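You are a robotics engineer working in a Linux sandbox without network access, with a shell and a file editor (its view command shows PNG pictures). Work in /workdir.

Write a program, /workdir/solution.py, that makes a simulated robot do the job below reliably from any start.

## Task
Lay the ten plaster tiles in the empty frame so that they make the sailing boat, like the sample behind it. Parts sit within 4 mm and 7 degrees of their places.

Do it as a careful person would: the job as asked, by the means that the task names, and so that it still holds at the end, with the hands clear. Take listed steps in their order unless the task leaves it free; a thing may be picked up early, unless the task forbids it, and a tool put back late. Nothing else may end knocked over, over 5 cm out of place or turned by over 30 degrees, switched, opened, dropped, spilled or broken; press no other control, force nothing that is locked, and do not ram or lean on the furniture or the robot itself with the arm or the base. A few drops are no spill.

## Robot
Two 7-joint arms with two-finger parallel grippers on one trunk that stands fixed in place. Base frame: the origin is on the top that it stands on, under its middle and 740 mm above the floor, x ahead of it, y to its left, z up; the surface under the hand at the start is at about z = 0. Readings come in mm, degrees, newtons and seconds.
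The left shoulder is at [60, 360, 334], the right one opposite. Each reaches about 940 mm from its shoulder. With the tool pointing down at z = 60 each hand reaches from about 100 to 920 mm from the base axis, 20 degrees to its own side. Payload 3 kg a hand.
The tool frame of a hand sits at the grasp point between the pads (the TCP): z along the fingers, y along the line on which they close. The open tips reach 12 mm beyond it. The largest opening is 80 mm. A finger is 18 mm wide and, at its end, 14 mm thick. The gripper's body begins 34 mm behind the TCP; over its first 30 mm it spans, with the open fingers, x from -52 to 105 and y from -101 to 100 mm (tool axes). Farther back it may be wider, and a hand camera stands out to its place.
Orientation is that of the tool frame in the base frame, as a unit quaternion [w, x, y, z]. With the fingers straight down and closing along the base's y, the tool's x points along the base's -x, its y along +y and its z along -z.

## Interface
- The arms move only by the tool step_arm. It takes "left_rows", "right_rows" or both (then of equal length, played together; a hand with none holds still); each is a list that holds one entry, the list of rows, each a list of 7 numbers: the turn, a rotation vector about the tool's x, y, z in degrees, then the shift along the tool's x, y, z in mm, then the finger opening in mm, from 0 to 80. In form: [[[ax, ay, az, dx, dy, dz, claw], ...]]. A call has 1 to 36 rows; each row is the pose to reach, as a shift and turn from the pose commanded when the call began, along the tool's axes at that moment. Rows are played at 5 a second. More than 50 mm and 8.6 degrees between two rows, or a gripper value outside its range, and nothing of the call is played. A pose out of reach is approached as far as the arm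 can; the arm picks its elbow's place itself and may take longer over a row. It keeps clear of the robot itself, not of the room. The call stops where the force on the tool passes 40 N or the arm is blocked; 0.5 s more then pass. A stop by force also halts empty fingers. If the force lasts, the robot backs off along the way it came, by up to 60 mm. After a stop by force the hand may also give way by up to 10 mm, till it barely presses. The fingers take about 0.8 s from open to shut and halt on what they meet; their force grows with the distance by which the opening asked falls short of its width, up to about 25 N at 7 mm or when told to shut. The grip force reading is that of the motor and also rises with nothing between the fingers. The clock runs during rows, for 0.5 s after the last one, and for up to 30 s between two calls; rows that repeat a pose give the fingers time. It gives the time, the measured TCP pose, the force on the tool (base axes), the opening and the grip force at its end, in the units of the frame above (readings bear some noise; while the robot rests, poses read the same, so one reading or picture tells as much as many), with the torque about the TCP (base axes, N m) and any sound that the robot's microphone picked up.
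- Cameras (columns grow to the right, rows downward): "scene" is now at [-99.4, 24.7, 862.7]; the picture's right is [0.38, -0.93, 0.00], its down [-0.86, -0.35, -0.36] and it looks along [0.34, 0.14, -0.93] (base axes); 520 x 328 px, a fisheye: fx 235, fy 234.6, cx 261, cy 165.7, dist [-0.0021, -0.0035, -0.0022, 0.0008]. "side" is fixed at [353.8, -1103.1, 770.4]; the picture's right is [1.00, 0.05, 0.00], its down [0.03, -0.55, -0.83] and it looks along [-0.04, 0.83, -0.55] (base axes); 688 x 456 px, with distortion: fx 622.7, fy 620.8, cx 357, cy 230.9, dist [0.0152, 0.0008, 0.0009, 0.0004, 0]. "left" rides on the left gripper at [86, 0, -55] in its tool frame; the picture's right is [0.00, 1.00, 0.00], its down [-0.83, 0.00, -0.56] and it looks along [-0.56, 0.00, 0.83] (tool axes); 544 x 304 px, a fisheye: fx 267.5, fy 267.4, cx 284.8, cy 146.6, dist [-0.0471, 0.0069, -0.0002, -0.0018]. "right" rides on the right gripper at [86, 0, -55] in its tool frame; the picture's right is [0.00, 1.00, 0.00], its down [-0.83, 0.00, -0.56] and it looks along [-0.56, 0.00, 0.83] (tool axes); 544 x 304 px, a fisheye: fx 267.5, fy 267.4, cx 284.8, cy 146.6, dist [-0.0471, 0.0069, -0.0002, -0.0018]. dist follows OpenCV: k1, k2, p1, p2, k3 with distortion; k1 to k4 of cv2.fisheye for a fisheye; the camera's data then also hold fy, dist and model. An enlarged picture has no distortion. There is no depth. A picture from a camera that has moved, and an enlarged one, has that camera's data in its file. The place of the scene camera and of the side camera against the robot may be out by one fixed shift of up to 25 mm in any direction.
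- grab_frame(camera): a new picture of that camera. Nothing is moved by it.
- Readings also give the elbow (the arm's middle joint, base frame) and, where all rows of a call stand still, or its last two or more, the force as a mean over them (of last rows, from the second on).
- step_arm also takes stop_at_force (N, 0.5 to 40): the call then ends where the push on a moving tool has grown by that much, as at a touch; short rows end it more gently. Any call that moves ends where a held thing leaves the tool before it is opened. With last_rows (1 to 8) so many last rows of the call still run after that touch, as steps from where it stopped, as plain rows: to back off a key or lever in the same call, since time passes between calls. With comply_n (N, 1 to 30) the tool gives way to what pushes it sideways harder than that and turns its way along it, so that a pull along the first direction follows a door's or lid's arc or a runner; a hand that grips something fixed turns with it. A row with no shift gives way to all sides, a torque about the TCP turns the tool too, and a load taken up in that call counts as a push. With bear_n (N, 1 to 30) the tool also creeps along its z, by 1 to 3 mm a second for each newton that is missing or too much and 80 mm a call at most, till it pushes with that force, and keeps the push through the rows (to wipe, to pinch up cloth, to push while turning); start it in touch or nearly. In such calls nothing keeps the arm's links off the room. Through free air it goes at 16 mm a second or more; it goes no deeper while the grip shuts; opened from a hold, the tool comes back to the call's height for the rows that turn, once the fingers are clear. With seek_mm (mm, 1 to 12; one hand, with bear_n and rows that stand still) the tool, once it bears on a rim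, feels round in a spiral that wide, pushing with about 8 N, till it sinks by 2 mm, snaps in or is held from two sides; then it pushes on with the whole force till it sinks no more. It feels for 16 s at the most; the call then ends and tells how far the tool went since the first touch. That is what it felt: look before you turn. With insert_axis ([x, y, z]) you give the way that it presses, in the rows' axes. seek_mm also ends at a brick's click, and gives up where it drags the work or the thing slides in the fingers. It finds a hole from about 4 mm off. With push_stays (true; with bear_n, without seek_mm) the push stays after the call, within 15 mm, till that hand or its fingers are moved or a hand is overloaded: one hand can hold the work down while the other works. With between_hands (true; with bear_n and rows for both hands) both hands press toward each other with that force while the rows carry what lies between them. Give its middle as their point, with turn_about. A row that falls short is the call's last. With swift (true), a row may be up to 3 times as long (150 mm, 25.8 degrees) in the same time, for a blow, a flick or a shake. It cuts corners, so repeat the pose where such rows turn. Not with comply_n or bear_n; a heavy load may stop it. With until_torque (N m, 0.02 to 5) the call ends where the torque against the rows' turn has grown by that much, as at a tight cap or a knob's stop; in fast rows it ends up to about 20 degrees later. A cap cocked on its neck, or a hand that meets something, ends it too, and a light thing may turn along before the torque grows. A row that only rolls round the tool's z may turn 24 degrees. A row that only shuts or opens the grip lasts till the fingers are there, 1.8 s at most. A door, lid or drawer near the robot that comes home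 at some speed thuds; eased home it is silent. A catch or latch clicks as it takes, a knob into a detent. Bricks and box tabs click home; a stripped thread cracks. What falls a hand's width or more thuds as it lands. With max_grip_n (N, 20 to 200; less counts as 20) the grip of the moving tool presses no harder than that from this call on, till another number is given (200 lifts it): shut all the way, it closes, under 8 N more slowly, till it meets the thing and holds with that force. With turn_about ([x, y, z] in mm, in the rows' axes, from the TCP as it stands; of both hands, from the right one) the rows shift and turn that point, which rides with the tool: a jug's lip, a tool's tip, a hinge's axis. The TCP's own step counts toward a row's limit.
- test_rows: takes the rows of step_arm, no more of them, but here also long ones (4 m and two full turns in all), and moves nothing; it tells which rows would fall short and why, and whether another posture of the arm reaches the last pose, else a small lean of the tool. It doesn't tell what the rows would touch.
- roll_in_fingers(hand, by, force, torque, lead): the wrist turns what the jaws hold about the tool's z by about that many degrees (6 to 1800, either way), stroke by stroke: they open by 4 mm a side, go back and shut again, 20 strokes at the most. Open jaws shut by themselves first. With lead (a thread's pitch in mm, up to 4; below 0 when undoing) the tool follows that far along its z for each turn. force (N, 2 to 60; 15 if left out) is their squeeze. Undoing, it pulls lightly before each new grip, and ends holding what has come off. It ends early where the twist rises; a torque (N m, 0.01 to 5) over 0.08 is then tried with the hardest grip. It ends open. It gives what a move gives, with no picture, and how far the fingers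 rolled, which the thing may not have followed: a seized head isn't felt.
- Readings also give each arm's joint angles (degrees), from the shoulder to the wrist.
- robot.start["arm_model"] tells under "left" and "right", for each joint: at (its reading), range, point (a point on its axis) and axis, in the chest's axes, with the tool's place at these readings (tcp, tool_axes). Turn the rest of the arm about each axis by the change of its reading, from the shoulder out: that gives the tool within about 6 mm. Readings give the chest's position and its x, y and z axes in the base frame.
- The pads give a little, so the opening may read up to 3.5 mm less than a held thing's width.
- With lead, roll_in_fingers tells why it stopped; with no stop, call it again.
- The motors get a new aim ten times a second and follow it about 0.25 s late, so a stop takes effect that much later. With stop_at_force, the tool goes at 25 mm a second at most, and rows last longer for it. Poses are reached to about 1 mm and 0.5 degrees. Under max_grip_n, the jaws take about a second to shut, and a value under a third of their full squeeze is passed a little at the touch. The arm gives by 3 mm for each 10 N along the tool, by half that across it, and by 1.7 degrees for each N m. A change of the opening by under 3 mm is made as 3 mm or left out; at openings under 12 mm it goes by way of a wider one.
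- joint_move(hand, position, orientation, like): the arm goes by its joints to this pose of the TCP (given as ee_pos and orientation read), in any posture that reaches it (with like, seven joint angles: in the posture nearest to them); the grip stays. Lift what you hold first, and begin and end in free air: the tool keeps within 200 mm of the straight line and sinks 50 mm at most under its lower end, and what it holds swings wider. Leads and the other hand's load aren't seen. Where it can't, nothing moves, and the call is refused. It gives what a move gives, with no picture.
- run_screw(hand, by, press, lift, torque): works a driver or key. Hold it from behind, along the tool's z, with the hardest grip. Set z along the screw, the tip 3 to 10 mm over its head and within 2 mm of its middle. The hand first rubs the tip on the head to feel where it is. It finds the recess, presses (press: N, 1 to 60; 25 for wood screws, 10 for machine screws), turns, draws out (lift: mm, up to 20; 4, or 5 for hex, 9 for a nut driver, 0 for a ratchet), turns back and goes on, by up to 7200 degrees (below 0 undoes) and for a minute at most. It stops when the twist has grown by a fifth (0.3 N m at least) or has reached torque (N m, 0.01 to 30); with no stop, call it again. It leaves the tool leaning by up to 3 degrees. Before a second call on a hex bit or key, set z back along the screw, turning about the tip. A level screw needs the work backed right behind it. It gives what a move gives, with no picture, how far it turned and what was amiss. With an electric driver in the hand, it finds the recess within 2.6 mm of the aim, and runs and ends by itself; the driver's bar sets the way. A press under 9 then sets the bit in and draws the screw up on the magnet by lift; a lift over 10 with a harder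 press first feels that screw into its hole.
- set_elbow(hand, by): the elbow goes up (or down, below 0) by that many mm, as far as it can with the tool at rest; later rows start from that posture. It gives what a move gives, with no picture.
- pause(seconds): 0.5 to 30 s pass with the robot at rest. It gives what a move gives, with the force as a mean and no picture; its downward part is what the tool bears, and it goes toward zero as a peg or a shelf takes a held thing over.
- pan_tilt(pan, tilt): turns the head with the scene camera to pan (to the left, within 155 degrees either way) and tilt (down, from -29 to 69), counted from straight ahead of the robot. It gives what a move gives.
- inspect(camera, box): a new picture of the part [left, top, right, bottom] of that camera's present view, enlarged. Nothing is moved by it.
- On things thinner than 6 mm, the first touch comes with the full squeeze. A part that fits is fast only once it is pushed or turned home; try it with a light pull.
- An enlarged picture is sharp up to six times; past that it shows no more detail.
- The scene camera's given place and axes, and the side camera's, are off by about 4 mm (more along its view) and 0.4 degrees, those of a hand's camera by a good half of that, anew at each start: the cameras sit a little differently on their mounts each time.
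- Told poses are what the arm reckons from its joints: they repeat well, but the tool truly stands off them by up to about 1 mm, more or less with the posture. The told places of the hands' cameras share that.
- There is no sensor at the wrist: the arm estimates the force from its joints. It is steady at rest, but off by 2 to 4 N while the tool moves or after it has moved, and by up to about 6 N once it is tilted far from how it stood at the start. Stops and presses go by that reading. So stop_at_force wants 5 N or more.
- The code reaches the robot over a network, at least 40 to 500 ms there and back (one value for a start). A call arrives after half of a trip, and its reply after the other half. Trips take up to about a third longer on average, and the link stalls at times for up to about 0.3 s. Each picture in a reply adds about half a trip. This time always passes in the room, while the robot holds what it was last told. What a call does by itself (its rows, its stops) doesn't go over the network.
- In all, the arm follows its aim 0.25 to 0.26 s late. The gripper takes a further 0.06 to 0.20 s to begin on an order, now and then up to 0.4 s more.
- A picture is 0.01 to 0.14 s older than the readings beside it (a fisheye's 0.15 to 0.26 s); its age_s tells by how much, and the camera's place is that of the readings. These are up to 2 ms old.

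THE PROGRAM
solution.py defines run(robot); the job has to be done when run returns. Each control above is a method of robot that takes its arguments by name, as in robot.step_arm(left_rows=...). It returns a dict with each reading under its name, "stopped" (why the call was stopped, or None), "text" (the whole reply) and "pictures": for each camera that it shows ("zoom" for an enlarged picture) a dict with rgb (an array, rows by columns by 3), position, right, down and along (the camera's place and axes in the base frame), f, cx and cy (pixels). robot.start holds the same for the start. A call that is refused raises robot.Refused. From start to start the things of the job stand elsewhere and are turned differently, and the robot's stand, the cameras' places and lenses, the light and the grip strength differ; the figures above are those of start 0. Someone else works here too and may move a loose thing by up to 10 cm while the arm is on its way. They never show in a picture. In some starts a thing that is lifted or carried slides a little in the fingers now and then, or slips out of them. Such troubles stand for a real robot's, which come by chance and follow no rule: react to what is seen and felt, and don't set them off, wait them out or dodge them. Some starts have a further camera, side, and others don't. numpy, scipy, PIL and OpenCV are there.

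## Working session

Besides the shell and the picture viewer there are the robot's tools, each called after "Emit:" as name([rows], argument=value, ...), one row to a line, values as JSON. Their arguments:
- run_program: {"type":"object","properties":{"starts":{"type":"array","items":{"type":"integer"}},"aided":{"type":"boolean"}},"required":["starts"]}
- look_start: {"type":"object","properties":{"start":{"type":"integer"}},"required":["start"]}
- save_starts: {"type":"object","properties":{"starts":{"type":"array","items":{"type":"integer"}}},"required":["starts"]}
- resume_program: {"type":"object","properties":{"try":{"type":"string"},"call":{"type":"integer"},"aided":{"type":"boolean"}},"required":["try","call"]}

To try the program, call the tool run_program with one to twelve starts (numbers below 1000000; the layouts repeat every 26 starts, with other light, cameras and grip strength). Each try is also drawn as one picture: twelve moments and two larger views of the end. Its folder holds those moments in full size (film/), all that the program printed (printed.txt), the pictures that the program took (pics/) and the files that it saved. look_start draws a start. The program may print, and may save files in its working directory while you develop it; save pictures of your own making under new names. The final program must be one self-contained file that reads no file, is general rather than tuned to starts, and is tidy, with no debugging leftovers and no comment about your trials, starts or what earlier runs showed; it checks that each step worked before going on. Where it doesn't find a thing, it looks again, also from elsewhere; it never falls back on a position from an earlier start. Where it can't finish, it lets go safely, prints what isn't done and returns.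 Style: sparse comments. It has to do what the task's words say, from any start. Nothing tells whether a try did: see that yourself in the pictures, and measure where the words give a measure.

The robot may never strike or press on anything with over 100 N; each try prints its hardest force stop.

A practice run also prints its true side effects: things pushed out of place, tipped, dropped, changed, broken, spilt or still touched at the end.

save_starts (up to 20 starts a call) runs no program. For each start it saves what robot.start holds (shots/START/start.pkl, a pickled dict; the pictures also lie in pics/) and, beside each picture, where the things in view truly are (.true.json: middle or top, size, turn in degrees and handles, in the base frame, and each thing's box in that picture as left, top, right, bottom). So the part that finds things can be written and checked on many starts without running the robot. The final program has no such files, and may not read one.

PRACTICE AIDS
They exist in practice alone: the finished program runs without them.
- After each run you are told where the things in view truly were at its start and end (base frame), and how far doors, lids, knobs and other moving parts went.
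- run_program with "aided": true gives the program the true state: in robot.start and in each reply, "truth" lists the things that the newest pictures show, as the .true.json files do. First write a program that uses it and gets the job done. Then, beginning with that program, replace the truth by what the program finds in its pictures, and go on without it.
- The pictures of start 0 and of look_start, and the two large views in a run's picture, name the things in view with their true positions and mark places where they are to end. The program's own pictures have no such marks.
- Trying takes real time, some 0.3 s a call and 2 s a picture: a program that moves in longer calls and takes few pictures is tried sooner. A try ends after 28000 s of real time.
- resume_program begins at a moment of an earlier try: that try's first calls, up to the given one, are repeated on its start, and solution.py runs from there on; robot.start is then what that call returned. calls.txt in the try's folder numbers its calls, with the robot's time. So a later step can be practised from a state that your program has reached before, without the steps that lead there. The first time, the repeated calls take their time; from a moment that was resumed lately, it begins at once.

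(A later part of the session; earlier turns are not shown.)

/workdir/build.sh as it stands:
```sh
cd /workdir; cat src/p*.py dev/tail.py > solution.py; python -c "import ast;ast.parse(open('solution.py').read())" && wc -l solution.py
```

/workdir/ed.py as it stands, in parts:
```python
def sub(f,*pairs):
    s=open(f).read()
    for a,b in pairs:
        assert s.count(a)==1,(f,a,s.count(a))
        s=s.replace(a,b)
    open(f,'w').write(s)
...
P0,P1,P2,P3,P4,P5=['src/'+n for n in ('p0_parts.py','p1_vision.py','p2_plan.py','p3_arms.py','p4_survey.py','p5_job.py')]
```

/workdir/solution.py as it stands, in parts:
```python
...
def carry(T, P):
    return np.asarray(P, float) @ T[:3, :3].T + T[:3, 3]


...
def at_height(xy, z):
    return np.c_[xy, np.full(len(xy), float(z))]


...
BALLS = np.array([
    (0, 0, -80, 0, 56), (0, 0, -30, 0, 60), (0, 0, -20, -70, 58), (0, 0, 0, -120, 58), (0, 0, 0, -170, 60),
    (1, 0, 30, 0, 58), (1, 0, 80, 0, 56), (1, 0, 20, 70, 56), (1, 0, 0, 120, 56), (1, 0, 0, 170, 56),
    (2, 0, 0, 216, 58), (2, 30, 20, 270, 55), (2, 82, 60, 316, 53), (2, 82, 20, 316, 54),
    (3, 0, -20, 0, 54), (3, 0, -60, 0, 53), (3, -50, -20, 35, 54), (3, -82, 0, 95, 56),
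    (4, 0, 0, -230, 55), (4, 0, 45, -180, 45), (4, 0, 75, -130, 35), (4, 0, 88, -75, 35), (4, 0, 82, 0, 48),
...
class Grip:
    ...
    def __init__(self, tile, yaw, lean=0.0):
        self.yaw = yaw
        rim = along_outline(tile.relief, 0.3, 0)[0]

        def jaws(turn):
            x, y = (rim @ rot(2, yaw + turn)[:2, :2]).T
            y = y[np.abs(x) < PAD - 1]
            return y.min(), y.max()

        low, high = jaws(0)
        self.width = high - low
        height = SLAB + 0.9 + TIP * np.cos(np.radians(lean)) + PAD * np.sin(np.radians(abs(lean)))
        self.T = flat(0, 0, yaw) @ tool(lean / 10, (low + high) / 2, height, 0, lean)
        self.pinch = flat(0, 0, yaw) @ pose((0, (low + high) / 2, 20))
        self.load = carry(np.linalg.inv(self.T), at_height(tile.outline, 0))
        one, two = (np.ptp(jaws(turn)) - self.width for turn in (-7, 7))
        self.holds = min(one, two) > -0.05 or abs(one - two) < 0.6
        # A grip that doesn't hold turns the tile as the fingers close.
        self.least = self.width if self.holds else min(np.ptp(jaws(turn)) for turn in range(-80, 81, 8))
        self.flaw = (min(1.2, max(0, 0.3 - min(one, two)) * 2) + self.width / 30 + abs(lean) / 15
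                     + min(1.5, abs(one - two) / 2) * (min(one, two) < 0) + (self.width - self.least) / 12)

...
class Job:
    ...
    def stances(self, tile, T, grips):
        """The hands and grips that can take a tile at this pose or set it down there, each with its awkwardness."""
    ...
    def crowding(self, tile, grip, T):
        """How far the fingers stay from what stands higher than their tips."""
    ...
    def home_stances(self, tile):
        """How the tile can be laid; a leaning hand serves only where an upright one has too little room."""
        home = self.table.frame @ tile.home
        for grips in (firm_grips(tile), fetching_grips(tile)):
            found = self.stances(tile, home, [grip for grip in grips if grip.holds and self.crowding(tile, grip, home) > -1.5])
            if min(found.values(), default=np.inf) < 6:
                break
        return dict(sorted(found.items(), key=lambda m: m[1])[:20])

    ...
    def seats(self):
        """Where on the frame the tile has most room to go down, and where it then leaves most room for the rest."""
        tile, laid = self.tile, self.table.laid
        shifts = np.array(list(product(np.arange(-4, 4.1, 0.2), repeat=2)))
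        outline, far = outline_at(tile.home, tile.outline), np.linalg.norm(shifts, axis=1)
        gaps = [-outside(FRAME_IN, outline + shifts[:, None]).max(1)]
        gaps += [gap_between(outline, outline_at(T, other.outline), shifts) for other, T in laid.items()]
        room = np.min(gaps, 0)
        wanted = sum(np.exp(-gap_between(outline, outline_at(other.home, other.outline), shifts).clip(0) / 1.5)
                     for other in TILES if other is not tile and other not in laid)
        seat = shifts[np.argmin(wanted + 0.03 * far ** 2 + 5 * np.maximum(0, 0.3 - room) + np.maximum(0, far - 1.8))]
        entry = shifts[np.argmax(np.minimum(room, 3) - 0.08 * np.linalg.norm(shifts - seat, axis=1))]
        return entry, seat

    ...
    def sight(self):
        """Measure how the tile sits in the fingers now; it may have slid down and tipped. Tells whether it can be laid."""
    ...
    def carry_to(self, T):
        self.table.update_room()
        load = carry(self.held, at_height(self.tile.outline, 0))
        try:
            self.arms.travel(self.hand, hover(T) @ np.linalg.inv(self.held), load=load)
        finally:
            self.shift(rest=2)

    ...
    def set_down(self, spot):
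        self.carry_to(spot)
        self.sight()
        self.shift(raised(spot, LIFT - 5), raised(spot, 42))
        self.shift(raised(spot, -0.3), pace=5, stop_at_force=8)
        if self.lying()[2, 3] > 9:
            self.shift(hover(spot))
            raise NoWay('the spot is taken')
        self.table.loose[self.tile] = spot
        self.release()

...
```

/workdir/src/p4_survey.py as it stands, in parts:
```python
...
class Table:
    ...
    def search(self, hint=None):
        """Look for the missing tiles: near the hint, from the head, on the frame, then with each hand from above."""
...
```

View /workdir/v.png

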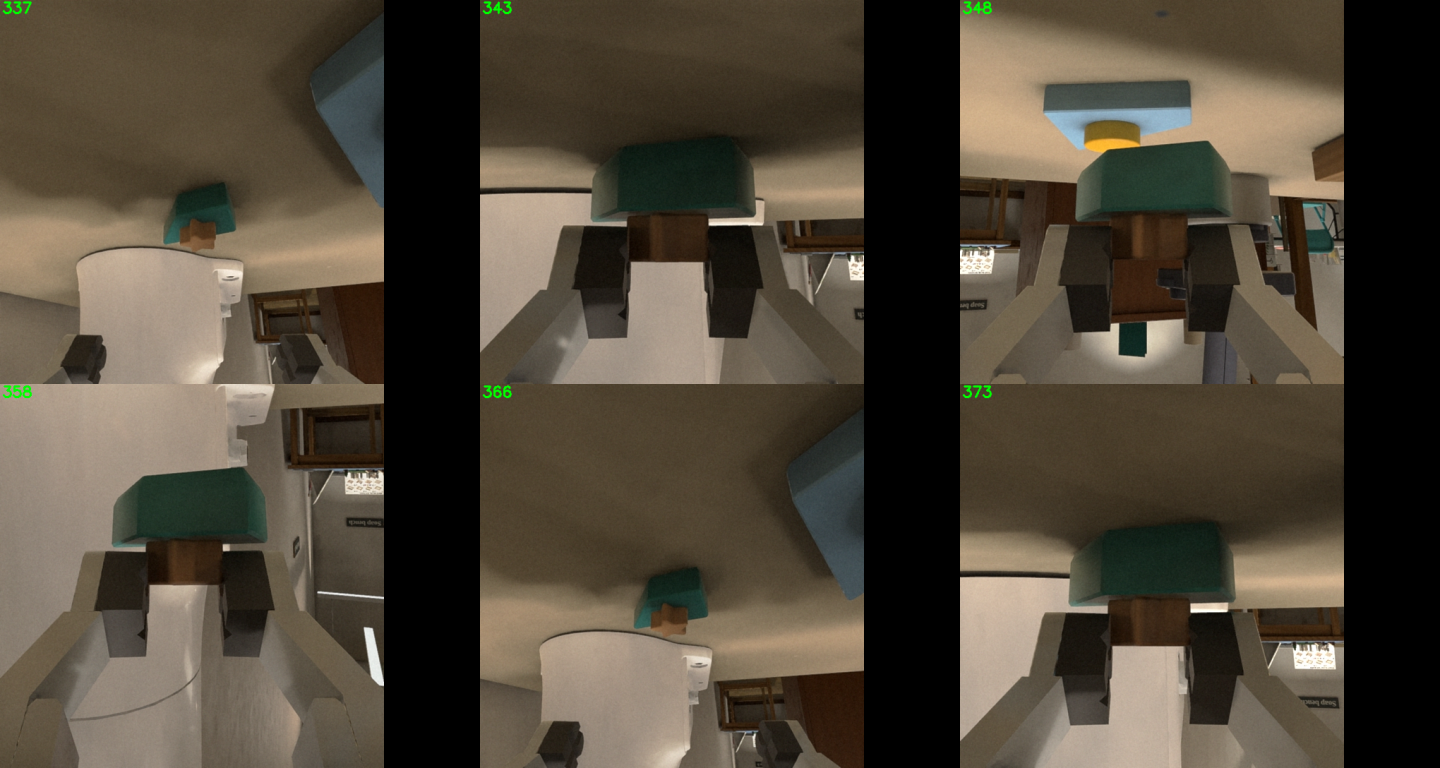

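```bash
cd /workdir; python - <<'EOF'
import glob,re,numpy as np,collections
np.set_printoptions(precision=2,suppress=True,linewidth=200)
D=collections.defaultdict(list); leans=collections.Counter()
for f in sorted(glob.glob('runs/02[4-9]_start*/log.txt')+glob.glob('runs/035_start*/log.txt')):
    cur=None; rec={}
    for l in open(f):
        m=re.search(r'\] plan (.*?) tile (left|right) (\S+) (\S+) \[.*\] \[(.*)\]',l)
        if m:
            cur=(m[1]+' tile')[:12].strip(); z=float(m[5].split()[2]); leans[(round(float(m[4])),'home' if z>7 else 'aside')]+=1
        m=re.search(r'seats \[(.*?)\] \[(.*?)\] (\S+) (\S+)',l)
        if m: rec[cur]=dict(seat=np.array(m[2].split(),float),room=float(m[3]))
        m=re.search(r'check (\d) (.*?) +([\d.]+) \[([^\]]+)\]',l)
        if m and m[2] in rec and float(m[3])>0.6:
            v=np.array(m[4].split(),float)[:2]; rec[m[2]].setdefault('first',v); rec[m[2]]['last']=v
    for k,r in rec.items():
        if 'last' in r: D[k].append(np.r_[r['seat'],r['first']-r['seat'],r['last']-r['first'],np.hypot(*r['last']),r['room']])
for k,v in D.items():
    v=np.array(v); print(k.ljust(13),len(v),'seat',v[:,:2].mean(0),'|%.2f|'%np.hypot(*v[:,:2].T).mean(),'exec',v[:,2:4].mean(0),v[:,2:4].std(0),'later',v[:,4:6].mean(0),v[:,4:6].std(0),'end %.1f max %.1f'%(v[:,6].mean(),v[:,6].max()),'room %.2f min %.2f'%(v[:,7].mean(),v[:,7].min()))
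print(sorted(leans.items()))
EOF
cat t20.py; cat ed.py
```

```text
orange-fish   38 seat [-0.8 -0.8] |1.13| exec [0.07 0.27] [0.42 0.35] later [0.26 0.5 ] [0.33 0.5 ] end 0.8 max 2.0 room 3.13 min 3.13
white-fish s  40 seat [ 0.23 -0.8 ] |0.84| exec [0.15 0.07] [0.65 0.31] later [-0.22  0.56] [0.37 0.41] end 0.8 max 2.1 room 1.22 min 0.46
shell wave t  38 seat [-0.8  -0.96] |1.29| exec [-0.07  0.47] [0.51 0.67] later [0.88 0.06] [0.62 0.54] end 0.9 max 2.1 room 3.09 min 2.99
small-cloud   39 seat [-0.8  -0.17] |0.83| exec [0.08 0.39] [0.63 0.48] later [ 0.19 -0.29] [0.59 0.48] end 0.8 max 1.5 room 3.12 min 3.01
large-cloud   38 seat [-0.8  0.8] |1.13| exec [ 0.18 -0.08] [0.47 0.33] later [ 0.17 -0.18] [0.58 0.41] end 0.9 max 1.9 room 0.99 min 0.33
star wave ti  37 seat [ 0.8  -1.25] |1.50| exec [0.07 0.62] [0.56 0.39] later [-0.61 -0.09] [0.45 0.54] end 1.1 max 2.8 room 3.08 min 2.99
sun sky tile  38 seat [0.8 0.8] |1.13| exec [-0.5  -0.01] [0.72 0.49] later [ 0.08 -0.27] [0.8  0.44] end 1.0 max 2.2 room 1.63 min 0.83
hull tile     38 seat [-0.07 -0.82] |1.01| exec [-0.23 -0.03] [0.91 0.56] later [ 0.12 -0.17] [0.79 0.66] end 1.5 max 2.9 room 1.82 min 0.73
flower sail   38 seat [ 1.28 -0.22] |1.54| exec [-0.11  0.02] [0.64 0.65] later [ 0.5  -0.06] [0.67 0.6 ] end 1.9 max 4.0 room 1.76 min 0.43
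heart sail t  38 seat [-0.08  0.08] |0.14| exec [ 0.5  -0.11] [0.49 0.79] later [ 0.1  -0.11] [0.48 0.52] end 1.1 max 2.5 room 1.40 min 0.22
[((-37, 'aside'), 5), ((-30, 'aside'), 9), ((-22, 'aside'), 8), ((-12, 'aside'), 12), ((0, 'aside'), 1), ((0, 'home'), 573), ((12, 'aside'), 3), ((22, 'aside'), 4), ((30, 'aside'), 4), ((37, 'aside'), 9)]
# offline planning harness
from dev.util import *
g=load(); g['note']=lambda *a:None; globals().update({k:v for k,v in g.items() if not k.startswith('__')})
def make(s,seed=None):
    T=truth(s); job=Job.__new__(Job)
    class A: pass
    arms=A(); arms.room=Room()
    job.arms=arms; job.table=Table(arms); job.room=arms.room; job.hand=None; job.failed=Counter()
    S=T.get('sample202',{'centre':[600,80],'yaw':-90}); tb=job.table
    tb.sample=flat(*S['centre'][:2],S['yaw']); F=T['plaque202']
    tb.frame=flat(*F['centre'][:2],S['yaw']+wrap(2*(F['yaw']-S['yaw']))/2)
    tb.loose={TILES[i]:tile_pose(g,i,T[k]) for i,k in enumerate(KEY)}
    if seed is not None:
        r=np.random.default_rng(seed)
        for t in tb.loose: tb.loose[t]=tb.loose[t]@flat(*r.normal(size=2)*1.5,r.normal()*2)
    job.room.limit=np.array([tb.sample[0,3]+150,max([510]+[P[1,3]+150 for P in tb.loose.values()])])
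    return job
if __name__=='__main__':
  for s in map(int,sys.argv[1:]):
    job=make(s); tb=job.table; out=[]; t0=time.time(); n=0
    while tb.loose and n<20:
        n+=1
        for tile in [t for t in ORDER if t in tb.loose]:
            t=time.time(); way=job.plan(tile)
            P=tb.loose[tile]; d=min(np.hypot(P[0,3]-60,abs(P[1,3])-360),999)
            if way:
                pl=Planner(job.room,way[0]); H=pose(*forward(way[0],PARKED)); ok=[pl.route(H,pose(*forward(way[0],way[2])),PARKED,way[2])[1] is not None or pl.sweep(PARKED,way[2]) is not None]
                if not all(ok): out.append(f'  APPROACH {TILES.index(tile)} {ok} {way[2].round()}')
                hand,grip,q,target=way; job.hand=hand
                if target[2,3]>5:
                    del tb.loose[tile]; tb.laid[tile]=tile.home
                    if grip.flaw>1.9: out.append(f"  flawed {TILES.index(tile)} {hand} {grip.yaw} {key_of(grip.T)[4]:.0f} {grip.flaw:.1f} {q.round().astype(int)} {Planner(job.room,hand).clearance(q[None])[0]:.0f}")
                else:
                    out.append(f'  relay {TILES.index(tile)} {P[:2,3].round()} d{d:.0f} {hand} yaw {grip.yaw} lean {key_of(grip.T)[4]:.0f} holds {grip.holds} dw {grip.width-grip.least:.0f} q {q.round().astype(int)} -> {target[:2,3]} {time.time()-t:.0f}s'); tb.loose[tile]=target
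                break
            out.append(f'  NO PLAN {TILES.index(tile)} {P[:2,3].round()} d{d:.0f} {time.time()-t:.0f}s')
        else: break
    print(s,'left',[TILES.index(t) for t in tb.loose],'moves',n,'%.0fs'%(time.time()-t0)); print('\n'.join(dict.fromkeys(out)),flush=True)
def sub(f,*pairs):
    s=open(f).read()
    for a,b in pairs:
        assert s.count(a)==1,(f,a,s.count(a))
        s=s.replace(a,b)
    open(f,'w').write(s)
def between(f,a,b):
    s=open(f).read(); i=s.index(a); return s[i:s.index(b,i)]
P0,P1,P2,P3,P4,P5=['src/'+n for n in ('p0_parts.py','p1_vision.py','p2_plan.py','p3_arms.py','p4_survey.py','p5_job.py')]
```

```bash
cd /workdir; python - <<'EOF'
import glob,re,numpy as np,collections
out=[]
for f in sorted(glob.glob('runs/02[4-9]_start*/log.txt')+glob.glob('runs/035_start*/log.txt')):
    lean=0
    for l in open(f):
        m=re.search(r'\] plan (.*?) tile (left|right) (\S+) (\S+) \[.*\] \[(.*)\]',l)
        if m: lean=round(float(m[4])); name=m[1]
        m=re.search(r'held (\S+) (\S+) \[(.*?)\] h0 (\S+)',l)
        if m and lean and (lean<-12 or lean>22):
            v=np.array(m[3].split(),float); out.append((lean,f.split('/')[1][4:],name[:9],m[1],m[2],v[[2,4,5]].round(1).tolist()))
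for o in sorted(out): print(*o)
EOF
```

```text
-37 start112 small-clo 0.67 0.7 [-6.7, 6.4, 7.1]
-37 start112 small-clo 0.73 0.7 [-3.4, 7.1, -0.2]
-37 start124 hull 0.98 0.7 [0.6, 4.7, 0.0]
-37 start57 star wave 0.64 0.52 [0.2, -2.1, -0.9]
-37 start98 hull 0.93 0.7 [0.9, 4.1, -7.0]
-30 start119 star wave 0.77 0.52 [-0.2, -1.0, 0.0]
-30 start124 small-clo 0.72 0.52 [0.4, -0.6, 0.0]
-30 start125 star wave 0.7 0.7 [-0.6, 5.1, 6.8]
-30 start56 orange-fi 0.79 0.7 [-0.5, 4.1, 0.4]
-30 start57 hull 0.95 0.7 [0.3, 11.8, 0.0]
-30 start80 hull 0.84 0.7 [0.3, 11.8, 7.0]
-30 start93 star wave 0.71 0.7 [0.6, -4.2, 6.5]
-30 start99 star wave 0.67 0.7 [0.2, -3.4, -0.5]
-22 start102 small-clo 0.86 0.7 [-1.0, 4.6, 4.4]
-22 start114 hull 0.79 0.52 [-0.0, 0.2, -0.2]
-22 start121 small-clo 0.86 0.7 [0.2, 2.8, -3.7]
-22 start128 small-clo 0.89 0.52 [-0.9, 1.4, 0.3]
-22 start56 small-clo 0.89 0.7 [-5.2, 1.5, -0.3]
-22 start79 star wave 0.86 0.7 [0.3, -3.3, -0.1]
-22 start88 hull 0.79 0.52 [0.1, 0.3, -0.0]
-22 start95 small-clo 0.99 0.52 [0.0, 0.8, -0.3]
30 start123 orange-fi 0.85 0.7 [-1.8, -2.8, -0.0]
30 start123 sun sky 0.96 0.52 [0.0, 0.7, -0.2]
30 start97 orange-fi 0.97 0.52 [-1.3, -1.6, 0.2]
30 start97 sun sky 0.98 0.7 [-1.7, 0.5, 0.0]
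37 start100 star wave 0.99 0.52 [-1.1, -0.0, -0.4]
37 start112 star wave 0.93 0.7 [-6.9, -4.5, -0.1]
37 start114 small-clo 0.99 0.52 [-0.7, -0.9, 0.1]
37 start124 orange-fi 0.99 0.52 [-0.5, 1.0, 0.1]
37 start59 hull 0.9 0.7 [0.9, -4.9, 0.1]
37 start94 small-clo 1.0 0.52 [0.1, -0.1, 0.0]
37 start96 hull 0.91 0.7 [-5.7, -3.2, 0.0]
37 start98 orange-fi 0.99 0.52 [-0.3, 0.7, -0.2]
```

```bash
cd /workdir; cp solution.py final_036.py; python - <<'EOF'
from ed import *
sub(P2,("""        self.load = carry(np.linalg.inv(self.T), at_height(tile.outline, 0))
""","""        self.load = carry(np.linalg.inv(self.T), at_height(tile.outline, 0))
        # A camera that is leaned far down sees the tile edge on, and can't tell how it sits.
        self.in_view = carry(self.T, BALLS[-1, 1:4])[2] > 45
"""))
sub(P5,("""            found = self.stances(tile, home, [grip for grip in grips if grip.holds and self.crowding(tile, grip, home) > -1.5])
""","""            grips = [grip for grip in grips if grip.holds and grip.in_view and self.crowding(tile, grip, home) > -1.5]
            found = self.stances(tile, home, grips)
"""),
("""        self.carry_to(spot)
        self.sight()
""","""        self.carry_to(spot)
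        if self.grip.in_view:
            self.sight()
"""),
("np.maximum(0, far - 1.8)","np.maximum(0, far - 1.2)"))
EOF
sh build.sh; (python t20.py 0 1 2 3 4 5 6 7 8 9 10 11 12 > o1.txt 2>&1 &) ; timeout 560 python t20.py 13 14 15 16 17 18 19 20 21 22 23 24 25 > o2.txt 2>&1; sleep 5; grep -v relay o1.txt o2.txt | cut -c1-120
```

```text
1756 solution.py
o1.txt:0 left [] moves 11 15s
o1.txt:  flawed 5 left 270 0 2.2 [ 36  76  65  72 -68  72 -38] 16
o1.txt:1 left [] moves 12 14s
o1.txt:  flawed 6 left 90 0 2.6 [ 10  12 -10 151   7  18 -18] 16
o1.txt:2 left [] moves 11 12s
o1.txt:  flawed 5 left 270 0 2.2 [ 43  42  33 106 -33  42 -50] 41
o1.txt:3 left [] moves 12 13s
o1.txt:  flawed 5 left 270 0 2.2 [ 40  50  43  99 -43  49 -46] 18
o1.txt:4 left [] moves 12 15s
o1.txt:  flawed 4 left 90 0 2.6 [  24   31   52  137  -48   32 -108] 36
o1.txt:5 left [] moves 13 13s
o1.txt:6 left [] moves 11 13s
o1.txt:7 left [] moves 13 20s
o1.txt:8 left [] moves 12 14s
o1.txt:9 left [] moves 14 26s
o1.txt:  flawed 4 right 90 0 2.6 [ 56   9  19 156 -11  16 -90] 18
o1.txt:10 left [] moves 12 13s
o1.txt:11 left [] moves 13 16s
o1.txt:12 left [] moves 10 6s
o1.txt:  flawed 5 left 270 0 2.2 [ 54  37  24 110 -23  38 -46] 24
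o2.txt:13 left [] moves 13 23s
o2.txt:14 left [] moves 12 15s
o2.txt:15 left [] moves 12 17s
o2.txt:  flawed 5 left 270 0 2.2 [ 45  74  55  60 -57  70 -94] 24
o2.txt:16 left [] moves 12 16s
o2.txt:17 left [] moves 11 13s
o2.txt:  flawed 5 left 90 0 2.2 [  50   44   26   97  -26   44 -132] 27
o2.txt:18 left [] moves 12 17s
o2.txt:  flawed 5 left 270 0 2.2 [ 42  42  35 107 -34  42 -24] 44
o2.txt:19 left [] moves 13 19s
o2.txt:20 left [] moves 13 18s
o2.txt:  flawed 7 right 90 0 1.9 [ 32  69  62  86 -65  66 -90] 18
o2.txt:21 left [] moves 12 14s
o2.txt:22 left [] moves 12 19s
o2.txt:  flawed 4 right 90 0 2.6 [  58    1    8  168   -1   11 -104] 37
o2.txt:23 left [] moves 10 10s
o2.txt:
o2.txt:24 left [] moves 11 16s
o2.txt:25 left [] moves 10 8s
o2.txt:  flawed 6 left 90 0 2.6 [  0   9  -4 156   2  15 -32] 50
```

Emit:
run_program(starts=[141,142,143,144,145,146,147,148,149,150,151,152], aided=false)

```text
start 141: the program ran to its end; ended at 640 s after 425 calls; force stops 0; side effects: none; picture: runs/037_start141/film.png
truly, at the start (base frame, mm): plaque frame middle [256.0, 57.0, 12.0], turned -169.0 degrees; sea tile middle [321.0, 418.0, 12.0], turned 88.0 degrees; sea tile middle [411.0, -168.0, 12.0], turned -99.0 degrees; wave tile middle [291.0, -272.0, 12.0], turned 98.0 degrees; wave tile middle [254.0, 410.0, 12.0], turned -176.0 degrees; hull tile middle [196.0, -132.0, 12.0], turned 70.0 degrees; sail tile middle [300.0, -157.0, 12.0], turned 141.0 degrees; sail tile middle [322.0, 309.0, 12.0], turned 98.0 degrees; sky tile middle [209.0, -295.0, 12.0], turned 122.0 degrees; sky tile middle [517.0, 320.0, 12.0], turned -86.0 degrees; sky tile middle [224.0, 263.0, 12.0], turned 15.0 degrees; sample plaque middle [533.0, 136.0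, 93.0], turned -98.0 degrees; art brush middle [703.0, -375.0, 125.0], turned 5.0 degrees; art brush middle [710.0, -386.0, 126.0], turned 8.0 degrees; paint box middle [690.0, 500.0, 8.0], turned -86.0 degrees; art brush middle [695.0, -409.0, 126.0], turned -72.0 degrees
truly, at the end (base frame, mm): plaque frame middle [257.0, 57.0, 12.0], turned -169.0 degrees; sea tile middle [288.0, 114.0, 26.0], turned -169.0 degrees; sea tile middle [212.0, 98.0, 26.0], turned -169.0 degrees; wave tile middle [312.0, 91.0, 26.0], turned -170.0 degrees; wave tile middle [192.0, 66.0, 26.0], turned -169.0 degrees; hull tile middle [253.0, 78.0, 26.0], turned -169.0 degrees; sail tile middle [283.0, 36.0, 26.0], turned -170.0 degrees; sail tile middle [229.0, 25.0, 26.0], turned -169.0 degrees; sky tile middle [314.0, 57.0, 26.0], turned -169.0 degrees; sky tile middle [304.0, 19.0, 26.0], turned -169.0 degrees; sky tile middle [215.0, 20.0, 26.0], turned -169.0 degrees
Setback: the tile is not seen in the fingers.
All ten tiles are laid.

start 142: the program ran to its end; ended at 706 s after 389 calls; force stops 0; side effects: none; picture: runs/037_start142/film.png
truly, at the start (base frame, mm): plaque frame middle [330.0, 79.0, 12.0], turned -4.0 degrees; sea tile middle [393.0, 446.0, 12.0], turned 59.0 degrees; sea tile middle [390.0, -81.0, 12.0], turned -73.0 degrees; wave tile middle [284.0, -188.0, 12.0], turned 141.0 degrees; wave tile middle [261.0, 325.0, 12.0], turned 36.0 degrees; hull tile middle [164.0, -118.0, 12.0], turned 83.0 degrees; sail tile middle [279.0, -84.0, 12.0], turned 22.0 degrees; sail tile middle [364.0, 246.0, 12.0], turned -51.0 degrees; sky tile middle [201.0, -251.0, 12.0], turned -48.0 degrees; sky tile middle [485.0,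 426.0, 12.0], turned 118.0 degrees; sky tile middle [197.0, 236.0, 12.0], turned 19.0 degrees; art brush middle [703.0, -375.0, 125.0], turned 5.0 degrees; art brush middle [710.0, -385.0, 126.0], turned 8.0 degrees; art brush middle [705.0, -402.0, 126.0], turned -41.0 degrees; art brush middle [695.0, -408.0, 126.0], turned -72.0 degrees; tall glass middle [688.0, -389.0, 75.0], turned -90.0 degrees
truly, at the end (base frame, mm): plaque frame middle [330.0, 79.0, 12.0], turned -4.0 degrees; sea tile middle [285.0, 33.0, 26.0], turned -4.0 degrees; sea tile middle [363.0, 29.0, 26.0], turned -4.0 degrees; wave tile middle [268.0, 61.0, 26.0], turned -4.0 degrees; wave tile middle [390.0, 54.0, 26.0], turned -4.0 degrees; hull tile middle [330.0, 57.0, 26.0], turned -4.0 degrees; sail tile middle [309.0, 106.0, 26.0], turned -4.0 degrees; sail tile middle [365.0, 102.0, 26.0], turned -4.0 degrees; sky tile middle [275.0, 94.0, 26.0], turned -4.0 degrees; sky tile middle [294.0, 127.0, 26.0], turned -4.0 degrees; sky tile middle [379.0, 104.0, 26.0], turned -4.0 degrees
Setback: the flower sail tile slipped out.
All ten tiles are laid.

start 143: the program ran to its end; ended at 577 s after 406 calls; force stops 0; side effects: none; picture: runs/037_start143/film.png
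truly, at the start (base frame, mm): plaque frame middle [276.0, 108.0, 12.0], turned -80.0 degrees; sea tile middle [325.0, 443.0, 12.0], turned 86.0 degrees; sea tile middle [503.0, -58.0, 12.0], turned -81.0 degrees; wave tile middle [489.0, -169.0, 12.0], turned 93.0 degrees; wave tile middle [255.0, 449.0, 12.0], turned -91.0 degrees; hull tile middle [222.0, -171.0, 12.0], turned 78.0 degrees; sail tile middle [330.0, -143.0, 12.0], turned 24.0 degrees; sail tile middle [448.0, 338.0, 12.0], turned 151.0 degrees; sky tile middle [241.0, -315.0, 12.0], turned 8.0 degrees; sky tile middle [413.0, 483.0, 12.0], turned 52.0 degrees; sky tile middle [227.0, 311.0, 12.0], turned -54.0 degrees; sample plaque middle [572.0, 158.0, 93.0], turned -118.0 degrees; art brush middle [703.0, -375.0, 125.0], turned 5.0 degrees; art brush middle [710.0, -385.0, 126.0], turned 8.0 degrees; art brush middle [695.0, -408.0, 126.0], turned -72.0 degrees; art brush middle [705.0, -402.0, 126.0], turned -41.0 degrees
truly, at the end (base frame, mm): plaque frame middle [276.0, 108.0, 12.0], turned -80.0 degrees; sea tile middle [221.0, 140.0, 26.0], turned -80.0 degrees; sea tile middle [235.0, 64.0, 26.0], turned -80.0 degrees; wave tile middle [243.0, 164.0, 26.0], turned -80.0 degrees; wave tile middle [266.0, 44.0, 26.0], turned -80.0 degrees; hull tile middle [254.0, 103.0, 26.0], turned -81.0 degrees; sail tile middle [297.0, 134.0, 26.0], turned -80.0 degrees; sail tile middle [307.0, 78.0, 26.0], turned -80.0 degrees; sky tile middle [276.0, 164.0, 26.0], turned -80.0 degrees; sky tile middle [314.0, 154.0, 26.0], turned -80.0 degrees; sky tile middle [313.0, 66.0, 26.0], turned -80.0 degrees
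All ten tiles are laid.

start 144: the program ran to its end; ended at 461 s after 352 calls; force stops 0; side effects: none; picture: runs/037_start144/film.png
truly, at the start (base frame, mm): plaque frame middle [288.0, 57.0, 12.0], turned 168.0 degrees; sea tile middle [356.0, 378.0, 12.0], turned 98.0 degrees; sea tile middle [429.0, -181.0, 12.0], turned -94.0 degrees; wave tile middle [401.0, -306.0, 12.0], turned 109.0 degrees; wave tile middle [230.0, 345.0, 12.0], turned 88.0 degrees; hull tile middle [186.0, -186.0, 12.0], turned 107.0 degrees; sail tile middle [330.0, -148.0, 12.0], turned -8.0 degrees; sail tile middle [475.0, 188.0, 12.0], turned -166.0 degrees; sky tile middle [226.0, -322.0, 12.0], turned -158.0 degrees; sky tile middle [510.0, 292.0, 12.0], turned -107.0 degrees; sky tile middle [177.0, 239.0, 12.0], turned -4.0 degrees; art brush middle [703.0, -375.0, 125.0], turned 5.0 degrees; art brush middle [710.0, -385.0, 126.0], turned 8.0 degrees; art brush middle [705.0, -402.0, 126.0], turned -41.0 degrees; art brush middle [695.0, -408.0, 126.0], turned -72.0 degrees; tall glass middle [688.0, -389.0, 75.0], turned -90.0 degrees
truly, at the end (base frame, mm): plaque frame middle [288.0, 57.0, 12.0], turned 168.0 degrees; sea tile middle [237.0, 17.0, 26.0], turned -12.0 degrees; sea tile middle [314.0, 2.0, 26.0], turned -12.0 degrees; wave tile middle [223.0, 48.0, 26.0], turned -12.0 degrees; wave tile middle [344.0, 25.0, 26.0], turned -12.0 degrees; hull tile middle [286.0, 36.0, 26.0], turned -12.0 degrees; sail tile middle [272.0, 86.0, 26.0], turned -12.0 degrees; sail tile middle [327.0, 75.0, 26.0], turned -12.0 degrees; sky tile middle [237.0, 78.0, 26.0], turned -12.0 degrees; sky tile middle [259.0, 109.0, 26.0], turned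 -12.0 degrees; sky tile middle [341.0, 76.0, 26.0], turned -12.0 degrees
All ten tiles are laid.

start 145: the program ran to its end; ended at 484 s after 360 calls; force stops 0; side effects: none; picture: runs/037_start145/film.png
truly, at the start (base frame, mm): plaque frame middle [327.0, -81.0, 12.0], turned 54.0 degrees; sea tile middle [336.0, 231.0, 12.0], turned 87.0 degrees; sea tile middle [441.0, -282.0, 12.0], turned -123.0 degrees; wave tile middle [437.0, -375.0, 12.0], turned -80.0 degrees; wave tile middle [161.0, 262.0, 12.0], turned 139.0 degrees; hull tile middle [138.0, -224.0, 12.0], turned 57.0 degrees; sail tile middle [269.0, -286.0, 12.0], turned 30.0 degrees; sail tile middle [301.0, 132.0, 12.0], turned -137.0 degrees; sky tile middle [270.0, -386.0, 12.0], turned -98.0 degrees; sky tile middle [394.0, 247.0, 12.0], turned -92.0 degrees; sky tile middle [135.0, 87.0, 12.0], turned -11.0 degrees; sample plaque middle [569.0, 46.0, 93.0], turned -68.0 degrees; art brush middle [703.0, -525.0, 125.0], turned 5.0 degrees; art brush middle [695.0, -558.0, 126.0], turned -72.0 degrees; art brush middle [710.0, -535.0, 126.0], turned 8.0 degrees; art brush middle [705.0, -552.0, 126.0], turned -41.0 degrees
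truly, at the end (base frame, mm): plaque frame middle [327.0, -80.0, 12.0], turned 53.0 degrees; sea tile middle [312.0, -17.0, 26.0], turned -126.0 degrees; sea tile middle [267.0, -80.0, 26.0], turned -127.0 degrees; wave tile middle [344.0, -16.0, 26.0], turned -127.0 degrees; wave tile middle [274.0, -118.0, 26.0], turned -127.0 degrees; hull tile middle [309.0, -67.0, 26.0], turned -127.0 degrees; sail tile middle [362.0, -77.0, 26.0], turned -127.0 degrees; sail tile middle [328.0, -122.0, 26.0], turned -127.0 degrees; sky tile middle [368.0, -41.0, 26.0], turned -126.0 degrees; sky tile middle [387.0, -75.0, 26.0], turned -126.0 degrees; sky tile middle [322.0, -135.0, 26.0], turned -127.0 degrees
All ten tiles are laid.

start 146: the program ran to its end; ended at 649 s after 395 calls; force stops 0; side effects: none; picture: runs/037_start146/film.png
truly, at the start (base frame, mm): plaque frame middle [264.0, -21.0, 12.0], turned -153.0 degrees; sea tile middle [402.0, 285.0, 12.0], turned 91.0 degrees; sea tile middle [515.0, -167.0, 12.0], turned -80.0 degrees; wave tile middle [473.0, -334.0, 12.0], turned 34.0 degrees; wave tile middle [108.0, 174.0, 12.0], turned 31.0 degrees; hull tile middle [216.0, -232.0, 12.0], turned 70.0 degrees; sail tile middle [364.0, -224.0, 12.0], turned 86.0 degrees; sail tile middle [320.0, 162.0, 12.0], turned -152.0 degrees; sky tile middle [279.0, -409.0, 12.0], turned 91.0 degrees; sky tile middle [471.0, 319.0, 12.0], turned -110.0 degrees; sky tile middle [222.0, 164.0, 12.0], turned 4.0 degrees; sample plaque middle [571.0, 52.0, 93.0], turned -100.0 degrees; art brush middle [703.0, -475.0, 125.0], turned 5.0 degrees; art brush middle [710.0, -485.0, 126.0], turned 8.0 degrees; tall glass middle [688.0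, -489.0, 75.0], turned -90.0 degrees; paint box middle [690.0, 400.0, 8.0], turned -86.0 degrees
truly, at the end (base frame, mm): plaque frame middle [264.0, -21.0, 12.0], turned -153.0 degrees; sea tile middle [279.0, 42.0, 26.0], turned -152.0 degrees; sea tile middle [212.0, 5.0, 26.0], turned -151.0 degrees; wave tile middle [308.0, 29.0, 26.0], turned -152.0 degrees; wave tile middle [201.0, -32.0, 26.0], turned -152.0 degrees; hull tile middle [253.0, -3.0, 26.0], turned -153.0 degrees; sail tile middle [295.0, -32.0, 26.0], turned -153.0 degrees; sail tile middle [247.0, -58.0, 26.0], turned -152.0 degrees; sky tile middle [320.0, -6.0, 26.0], turned -153.0 degrees; sky tile middle [320.0, -43.0, 26.0], turned -153.0 degrees; sky tile middle [235.0, -68.0, 26.0], turned -152.0 degrees
Setback: a tile does not sit right.
All ten tiles are laid.

start 147: the program ran to its end; ended at 1890 s after 1213 calls; force stops 0; side effects: none; picture: runs/037_start147/film.png
truly, at the start (base frame, mm): plaque frame middle [261.0, 68.0, 12.0], turned 100.0 degrees; sea tile middle [432.0, 409.0, 12.0], turned 74.0 degrees; sea tile middle [514.0, -105.0, 12.0], turned -62.0 degrees; wave tile middle [339.0, -243.0, 12.0], turned 124.0 degrees; wave tile middle [362.0, 408.0, 12.0], turned -87.0 degrees; hull tile middle [161.0, -120.0, 12.0], turned 64.0 degrees; sail tile middle [255.0, -183.0, 12.0], turned 100.0 degrees; sail tile middle [375.0, 247.0, 12.0], turned -167.0 degrees; sky tile middle [152.0, -244.0, 12.0], turned 95.0 degrees; sky tile middle [359.0, 497.0, 12.0], turned 0.0 degrees; sky tile middle [260.0, 273.0, 12.0], turned -15.0 degrees; sample plaque middle [579.0, 104.0, 93.0], turned -71.0 degrees; art brush middle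 [703.0, -375.0, 125.0], turned 5.0 degrees; art brush middle [710.0, -385.0, 126.0], turned 8.0 degrees; art brush middle [705.0, -402.0, 126.0], turned -41.0 degrees; art brush middle [695.0, -408.0, 126.0], turned -72.0 degrees
truly, at the end (base frame, mm): plaque frame middle [261.0, 70.0, 12.0], turned 100.0 degrees; sea tile middle [204.0, 102.0, 26.0], turned -80.0 degrees; sea tile middle [220.0, 26.0, 26.0], turned -80.0 degrees; wave tile middle [225.0, 127.0, 26.0], turned -80.0 degrees; wave tile middle [251.0, 7.0, 26.0], turned -80.0 degrees; hull tile middle [239.0, 66.0, 26.0], turned -79.0 degrees; sail tile middle [281.0, 97.0, 26.0], turned -80.0 degrees; sail tile middle [291.0, 42.0, 26.0], turned -80.0 degrees; sky tile middle [260.0, 127.0, 26.0], turned -80.0 degrees; sky tile middle [298.0, 118.0, 26.0], turned -80.0 degrees; sky tile middle [297.0, 29.0, 26.0], turned -80.0 degrees
Setback: the small-cloud sky tile slipped out.
Setback: the small-cloud sky tile slipped out.
Setback: the small-cloud sky tile slipped out.
Setback: the sun sky tile slipped out.
All ten tiles are laid.

start 148: the program ran to its end; ended at 722 s after 443 calls; force stops 0; side effects: none; picture: runs/037_start148/film.png
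truly, at the start (base frame, mm): plaque frame middle [298.0, 19.0, 12.0], turned -74.0 degrees; sea tile middle [323.0, 327.0, 12.0], turned 90.0 degrees; sea tile middle [410.0, -178.0, 12.0], turned -95.0 degrees; wave tile middle [502.0, -195.0, 12.0], turned 92.0 degrees; wave tile middle [314.0, 420.0, 12.0], turned -90.0 degrees; hull tile middle [125.0, -76.0, 12.0], turned 72.0 degrees; sail tile middle [337.0, -215.0, 12.0], turned -80.0 degrees; sail tile middle [384.0, 221.0, 12.0], turned -170.0 degrees; sky tile middle [232.0, -254.0, 12.0], turned -30.0 degrees; sky tile middle [436.0, 327.0, 12.0], turned -95.0 degrees; sky tile middle [243.0, 234.0, 12.0], turned 63.0 degrees; art brush middle [703.0, -425.0, 125.0], turned 5.0 degrees; sample plaque middle [526.0, 65.0, 93.0], turned -73.0 degrees; art brush middle [710.0, -436.0, 126.0], turned 8.0 degrees; art brush middle [705.0, -453.0, 126.0], turned -41.0 degrees; art brush middle [695.0, -459.0, 126.0], turned -72.0 degrees
truly, at the end (base frame, mm): plaque frame middle [298.0, 19.0, 12.0], turned -74.0 degrees; sea tile middle [240.0, 46.0, 26.0], turned -74.0 degrees; sea tile middle [261.0, -26.0, 26.0], turned -74.0 degrees; wave tile middle [259.0, 72.0, 26.0], turned -74.0 degrees; wave tile middle [295.0, -46.0, 26.0], turned -74.0 degrees; hull tile middle [278.0, 12.0, 26.0], turned -75.0 degrees; sail tile middle [317.0, 47.0, 26.0], turned -75.0 degrees; sail tile middle [332.0, -7.0, 26.0], turned -74.0 degrees; sky tile middle [293.0, 75.0, 26.0], turned -74.0 degrees; sky tile middle [331.0, 69.0, 26.0], turned -74.0 degrees; sky tile middle [339.0, -19.0, 26.0], turned -74.0 degrees
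Setback: the shell wave tile is not where it was.
Setback: a tile does not sit right.
All ten tiles are laid.

start 149: the program ran to its end; ended at 578 s after 419 calls; force stops 0; side effects: none; picture: runs/037_start149/film.png
truly, at the start (base frame, mm): plaque frame middle [296.0, 176.0, 12.0], turned 158.0 degrees; sea tile middle [307.0, 481.0, 12.0], turned 89.0 degrees; sea tile middle [408.0, -7.0, 12.0], turned -117.0 degrees; wave tile middle [331.0, -126.0, 12.0], turned 126.0 degrees; wave tile middle [303.0, 575.0, 12.0], turned -138.0 degrees; hull tile middle [203.0, -37.0, 12.0], turned 72.0 degrees; sail tile middle [302.0, -1.0, 12.0], turned 124.0 degrees; sail tile middle [404.0, 392.0, 12.0], turned -143.0 degrees; sky tile middle [174.0, -146.0, 12.0], turned -1.0 degrees; sky tile middle [377.0, 570.0, 12.0], turned 73.0 degrees; sky tile middle [216.0, 407.0, 12.0], turned 39.0 degrees; sample plaque middle [591.0, 263.0, 93.0], turned -121.0 degrees; art brush middle [703.0, -275.0, 125.0], turned 5.0 degrees; art brush middle [710.0, -286.0, 126.0], turned 8.0 degrees; art brush middle [705.0, -303.0, 126.0], turned -41.0 degrees; art brush middle [695.0, -309.0, 126.0], turned -72.0 degrees
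truly, at the end (base frame, mm): plaque frame middle [297.0, 176.0, 12.0], turned 159.0 degrees; sea tile middle [353.0, 208.0, 26.0], turned 159.0 degrees; sea tile middle [280.0, 235.0, 26.0], turned 159.0 degrees; wave tile middle [363.0, 177.0, 26.0], turned 159.0 degrees; wave tile middle [247.0, 218.0, 26.0], turned 159.0 degrees; hull tile middle [303.0, 198.0, 26.0], turned 159.0 degrees; sail tile middle [308.0, 146.0, 26.0], turned 159.0 degrees; sail tile middle [256.0, 165.0, 26.0], turned 158.0 degrees; sky tile middle [345.0, 147.0, 26.0], turned 159.0 degrees; sky tile middle [318.0, 120.0, 26.0], turned 159.0 degrees; sky tile middle [242.0, 167.0, 26.0], turned 158.0 degrees
All ten tiles are laid.

start 150: the program ran to its end; ended at 568 s after 418 calls; force stops 0; side effects: none; picture: runs/037_start150/film.png
truly, at the start (base frame, mm): plaque frame middle [260.0, 115.0, 12.0], turned -103.0 degrees; sea tile middle [255.0, 470.0, 12.0], turned 105.0 degrees; sea tile middle [344.0, -114.0, 12.0], turned -70.0 degrees; wave tile middle [376.0, -252.0, 12.0], turned 157.0 degrees; wave tile middle [319.0, 366.0, 12.0], turned 144.0 degrees; hull tile middle [107.0, -47.0, 12.0], turned 92.0 degrees; sail tile middle [220.0, -119.0, 12.0], turned 72.0 degrees; sail tile middle [418.0, 277.0, 12.0], turned -144.0 degrees; sky tile middle [133.0, -237.0, 12.0], turned 10.0 degrees; sky tile middle [423.0, 425.0, 12.0], turned 84.0 degrees; sky tile middle [232.0, 310.0, 12.0], turned 107.0 degrees; sample plaque middle [542.0, 87.0, 93.0], turned -65.0 degrees; art brush middle [653.0, -325.0, 125.0], turned 5.0 degrees; art brush middle [660.0, -335.0, 126.0], turned 8.0 degrees; art brush middle [655.0, -352.0, 126.0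], turned -41.0 degrees; art brush middle [645.0, -358.0, 126.0], turned -72.0 degrees
truly, at the end (base frame, mm): plaque frame middle [260.0, 115.0, 12.0], turned -103.0 degrees; sea tile middle [221.0, 167.0, 26.0], turned -103.0 degrees; sea tile middle [205.0, 91.0, 26.0], turned -103.0 degrees; wave tile middle [249.0, 180.0, 26.0], turned -104.0 degrees; wave tile middle [225.0, 60.0, 26.0], turned -103.0 degrees; hull tile middle [237.0, 118.0, 26.0], turned -103.0 degrees; sail tile middle [288.0, 131.0, 26.0], turned -103.0 degrees; sail tile middle [276.0, 77.0, 26.0], turned -104.0 degrees; sky tile middle [282.0, 166.0, 26.0], turned -104.0 degrees; sky tile middle [313.0, 143.0, 26.0], turned -104.0 degrees; sky tile middle [277.0, 63.0, 26.0], turned -104.0 degrees
All ten tiles are laid.

start 151: the program ran to its end; ended at 536 s after 395 calls; force stops 0; side effects: none; picture: runs/037_start151/film.png
truly, at the start (base frame, mm): plaque frame middle [310.0, -12.0, 12.0], turned -82.0 degrees; sea tile middle [284.0, 228.0, 12.0], turned 57.0 degrees; sea tile middle [420.0, -253.0, 12.0], turned -79.0 degrees; wave tile middle [367.0, -365.0, 12.0], turned 146.0 degrees; wave tile middle [168.0, 276.0, 12.0], turned -131.0 degrees; hull tile middle [128.0, -173.0, 12.0], turned 49.0 degrees; sail tile middle [256.0, -250.0, 12.0], turned 178.0 degrees; sail tile middle [463.0, 178.0, 12.0], turned 166.0 degrees; sky tile middle [283.0, -401.0, 12.0], turned -61.0 degrees; sky tile middle [390.0, 358.0, 12.0], turned 16.0 degrees; sky tile middle [147.0, 159.0, 12.0], turned -19.0 degrees; sample plaque middle [585.0, -82.0, 93.0], turned -73.0 degrees; art brush middle [703.0, -475.0, 125.0], turned 5.0 degrees;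 art brush middle [695.0, -508.0, 126.0], turned -72.0 degrees; art brush middle [710.0, -485.0, 126.0], turned 8.0 degrees; art brush middle [705.0, -502.0, 126.0], turned -41.0 degrees
truly, at the end (base frame, mm): plaque frame middle [310.0, -12.0, 12.0], turned -82.0 degrees; sea tile middle [255.0, 23.0, 26.0], turned -83.0 degrees; sea tile middle [266.0, -54.0, 26.0], turned -83.0 degrees; wave tile middle [277.0, 46.0, 26.0], turned -83.0 degrees; wave tile middle [298.0, -75.0, 26.0], turned -83.0 degrees; hull tile middle [288.0, -16.0, 26.0], turned -82.0 degrees; sail tile middle [332.0, 14.0, 26.0], turned -83.0 degrees; sail tile middle [339.0, -41.0, 26.0], turned -82.0 degrees; sky tile middle [313.0, 45.0, 26.0], turned -82.0 degrees; sky tile middle [349.0, 34.0, 26.0], turned -82.0 degrees; sky tile middle [344.0, -55.0, 26.0], turned -82.0 degrees
All ten tiles are laid.

start 152: the program ran to its end; ended at 839 s after 591 calls; force stops 0; side effects: none; picture: runs/037_start152/film.png
truly, at the start (base frame, mm): plaque frame middle [269.0, 150.0, 12.0], turned -12.0 degrees; sea tile middle [352.0, 479.0, 12.0], turned 87.0 degrees; sea tile middle [386.0, -58.0, 12.0], turned -82.0 degrees; wave tile middle [486.0, -120.0, 12.0], turned 112.0 degrees; wave tile middle [223.0, 559.0, 12.0], turned -78.0 degrees; hull tile middle [194.0, -57.0, 12.0], turned 81.0 degrees; sail tile middle [295.0, -9.0, 12.0], turned 57.0 degrees; sail tile middle [401.0, 318.0, 12.0], turned -148.0 degrees; sky tile middle [173.0, -158.0, 12.0], turned -24.0 degrees; sky tile middle [512.0, 425.0, 12.0], turned -72.0 degrees; sky tile middle [270.0, 405.0, 12.0], turned 86.0 degrees; sample plaque middle [562.0, 59.0, 93.0], turned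 -119.0 degrees; art brush middle [703.0, -275.0, 125.0], turned 5.0 degrees; art brush middle [710.0, -285.0, 126.0], turned 8.0 degrees; art brush middle [705.0, -302.0, 126.0], turned -41.0 degrees
truly, at the end (base frame, mm): plaque frame middle [269.0, 150.0, 12.0], turned -12.0 degrees; sea tile middle [320.0, 189.0, 26.0], turned 167.0 degrees; sea tile middle [244.0, 205.0, 26.0], turned 168.0 degrees; wave tile middle [335.0, 160.0, 26.0], turned 167.0 degrees; wave tile middle [223.0, 559.0, 12.0], turned -79.0 degrees; hull tile middle [275.0, 171.0, 26.0], turned 167.0 degrees; sail tile middle [285.0, 120.0, 26.0], turned 168.0 degrees; sail tile middle [231.0, 131.0, 26.0], turned 168.0 degrees; sky tile middle [321.0, 128.0, 26.0], turned 167.0 degrees; sky tile middle [298.0, 97.0, 26.0], turned 168.0 degrees; sky tile middle [216.0, 132.0, 26.0], turned 168.0 degrees
Setback: no tile can be taken.
Setback: no tile can be taken.
Setback: no tile can be taken.
Setback: no tile can be taken.
Setback: no tile can be taken.
Setback: there is no free way.
Setback: the star wave tile was put down where it was.
Setback: no tile can be taken.
Setback: no tile can be taken.
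Setback: no tile can be taken.
Not laid: star wave tile.
```

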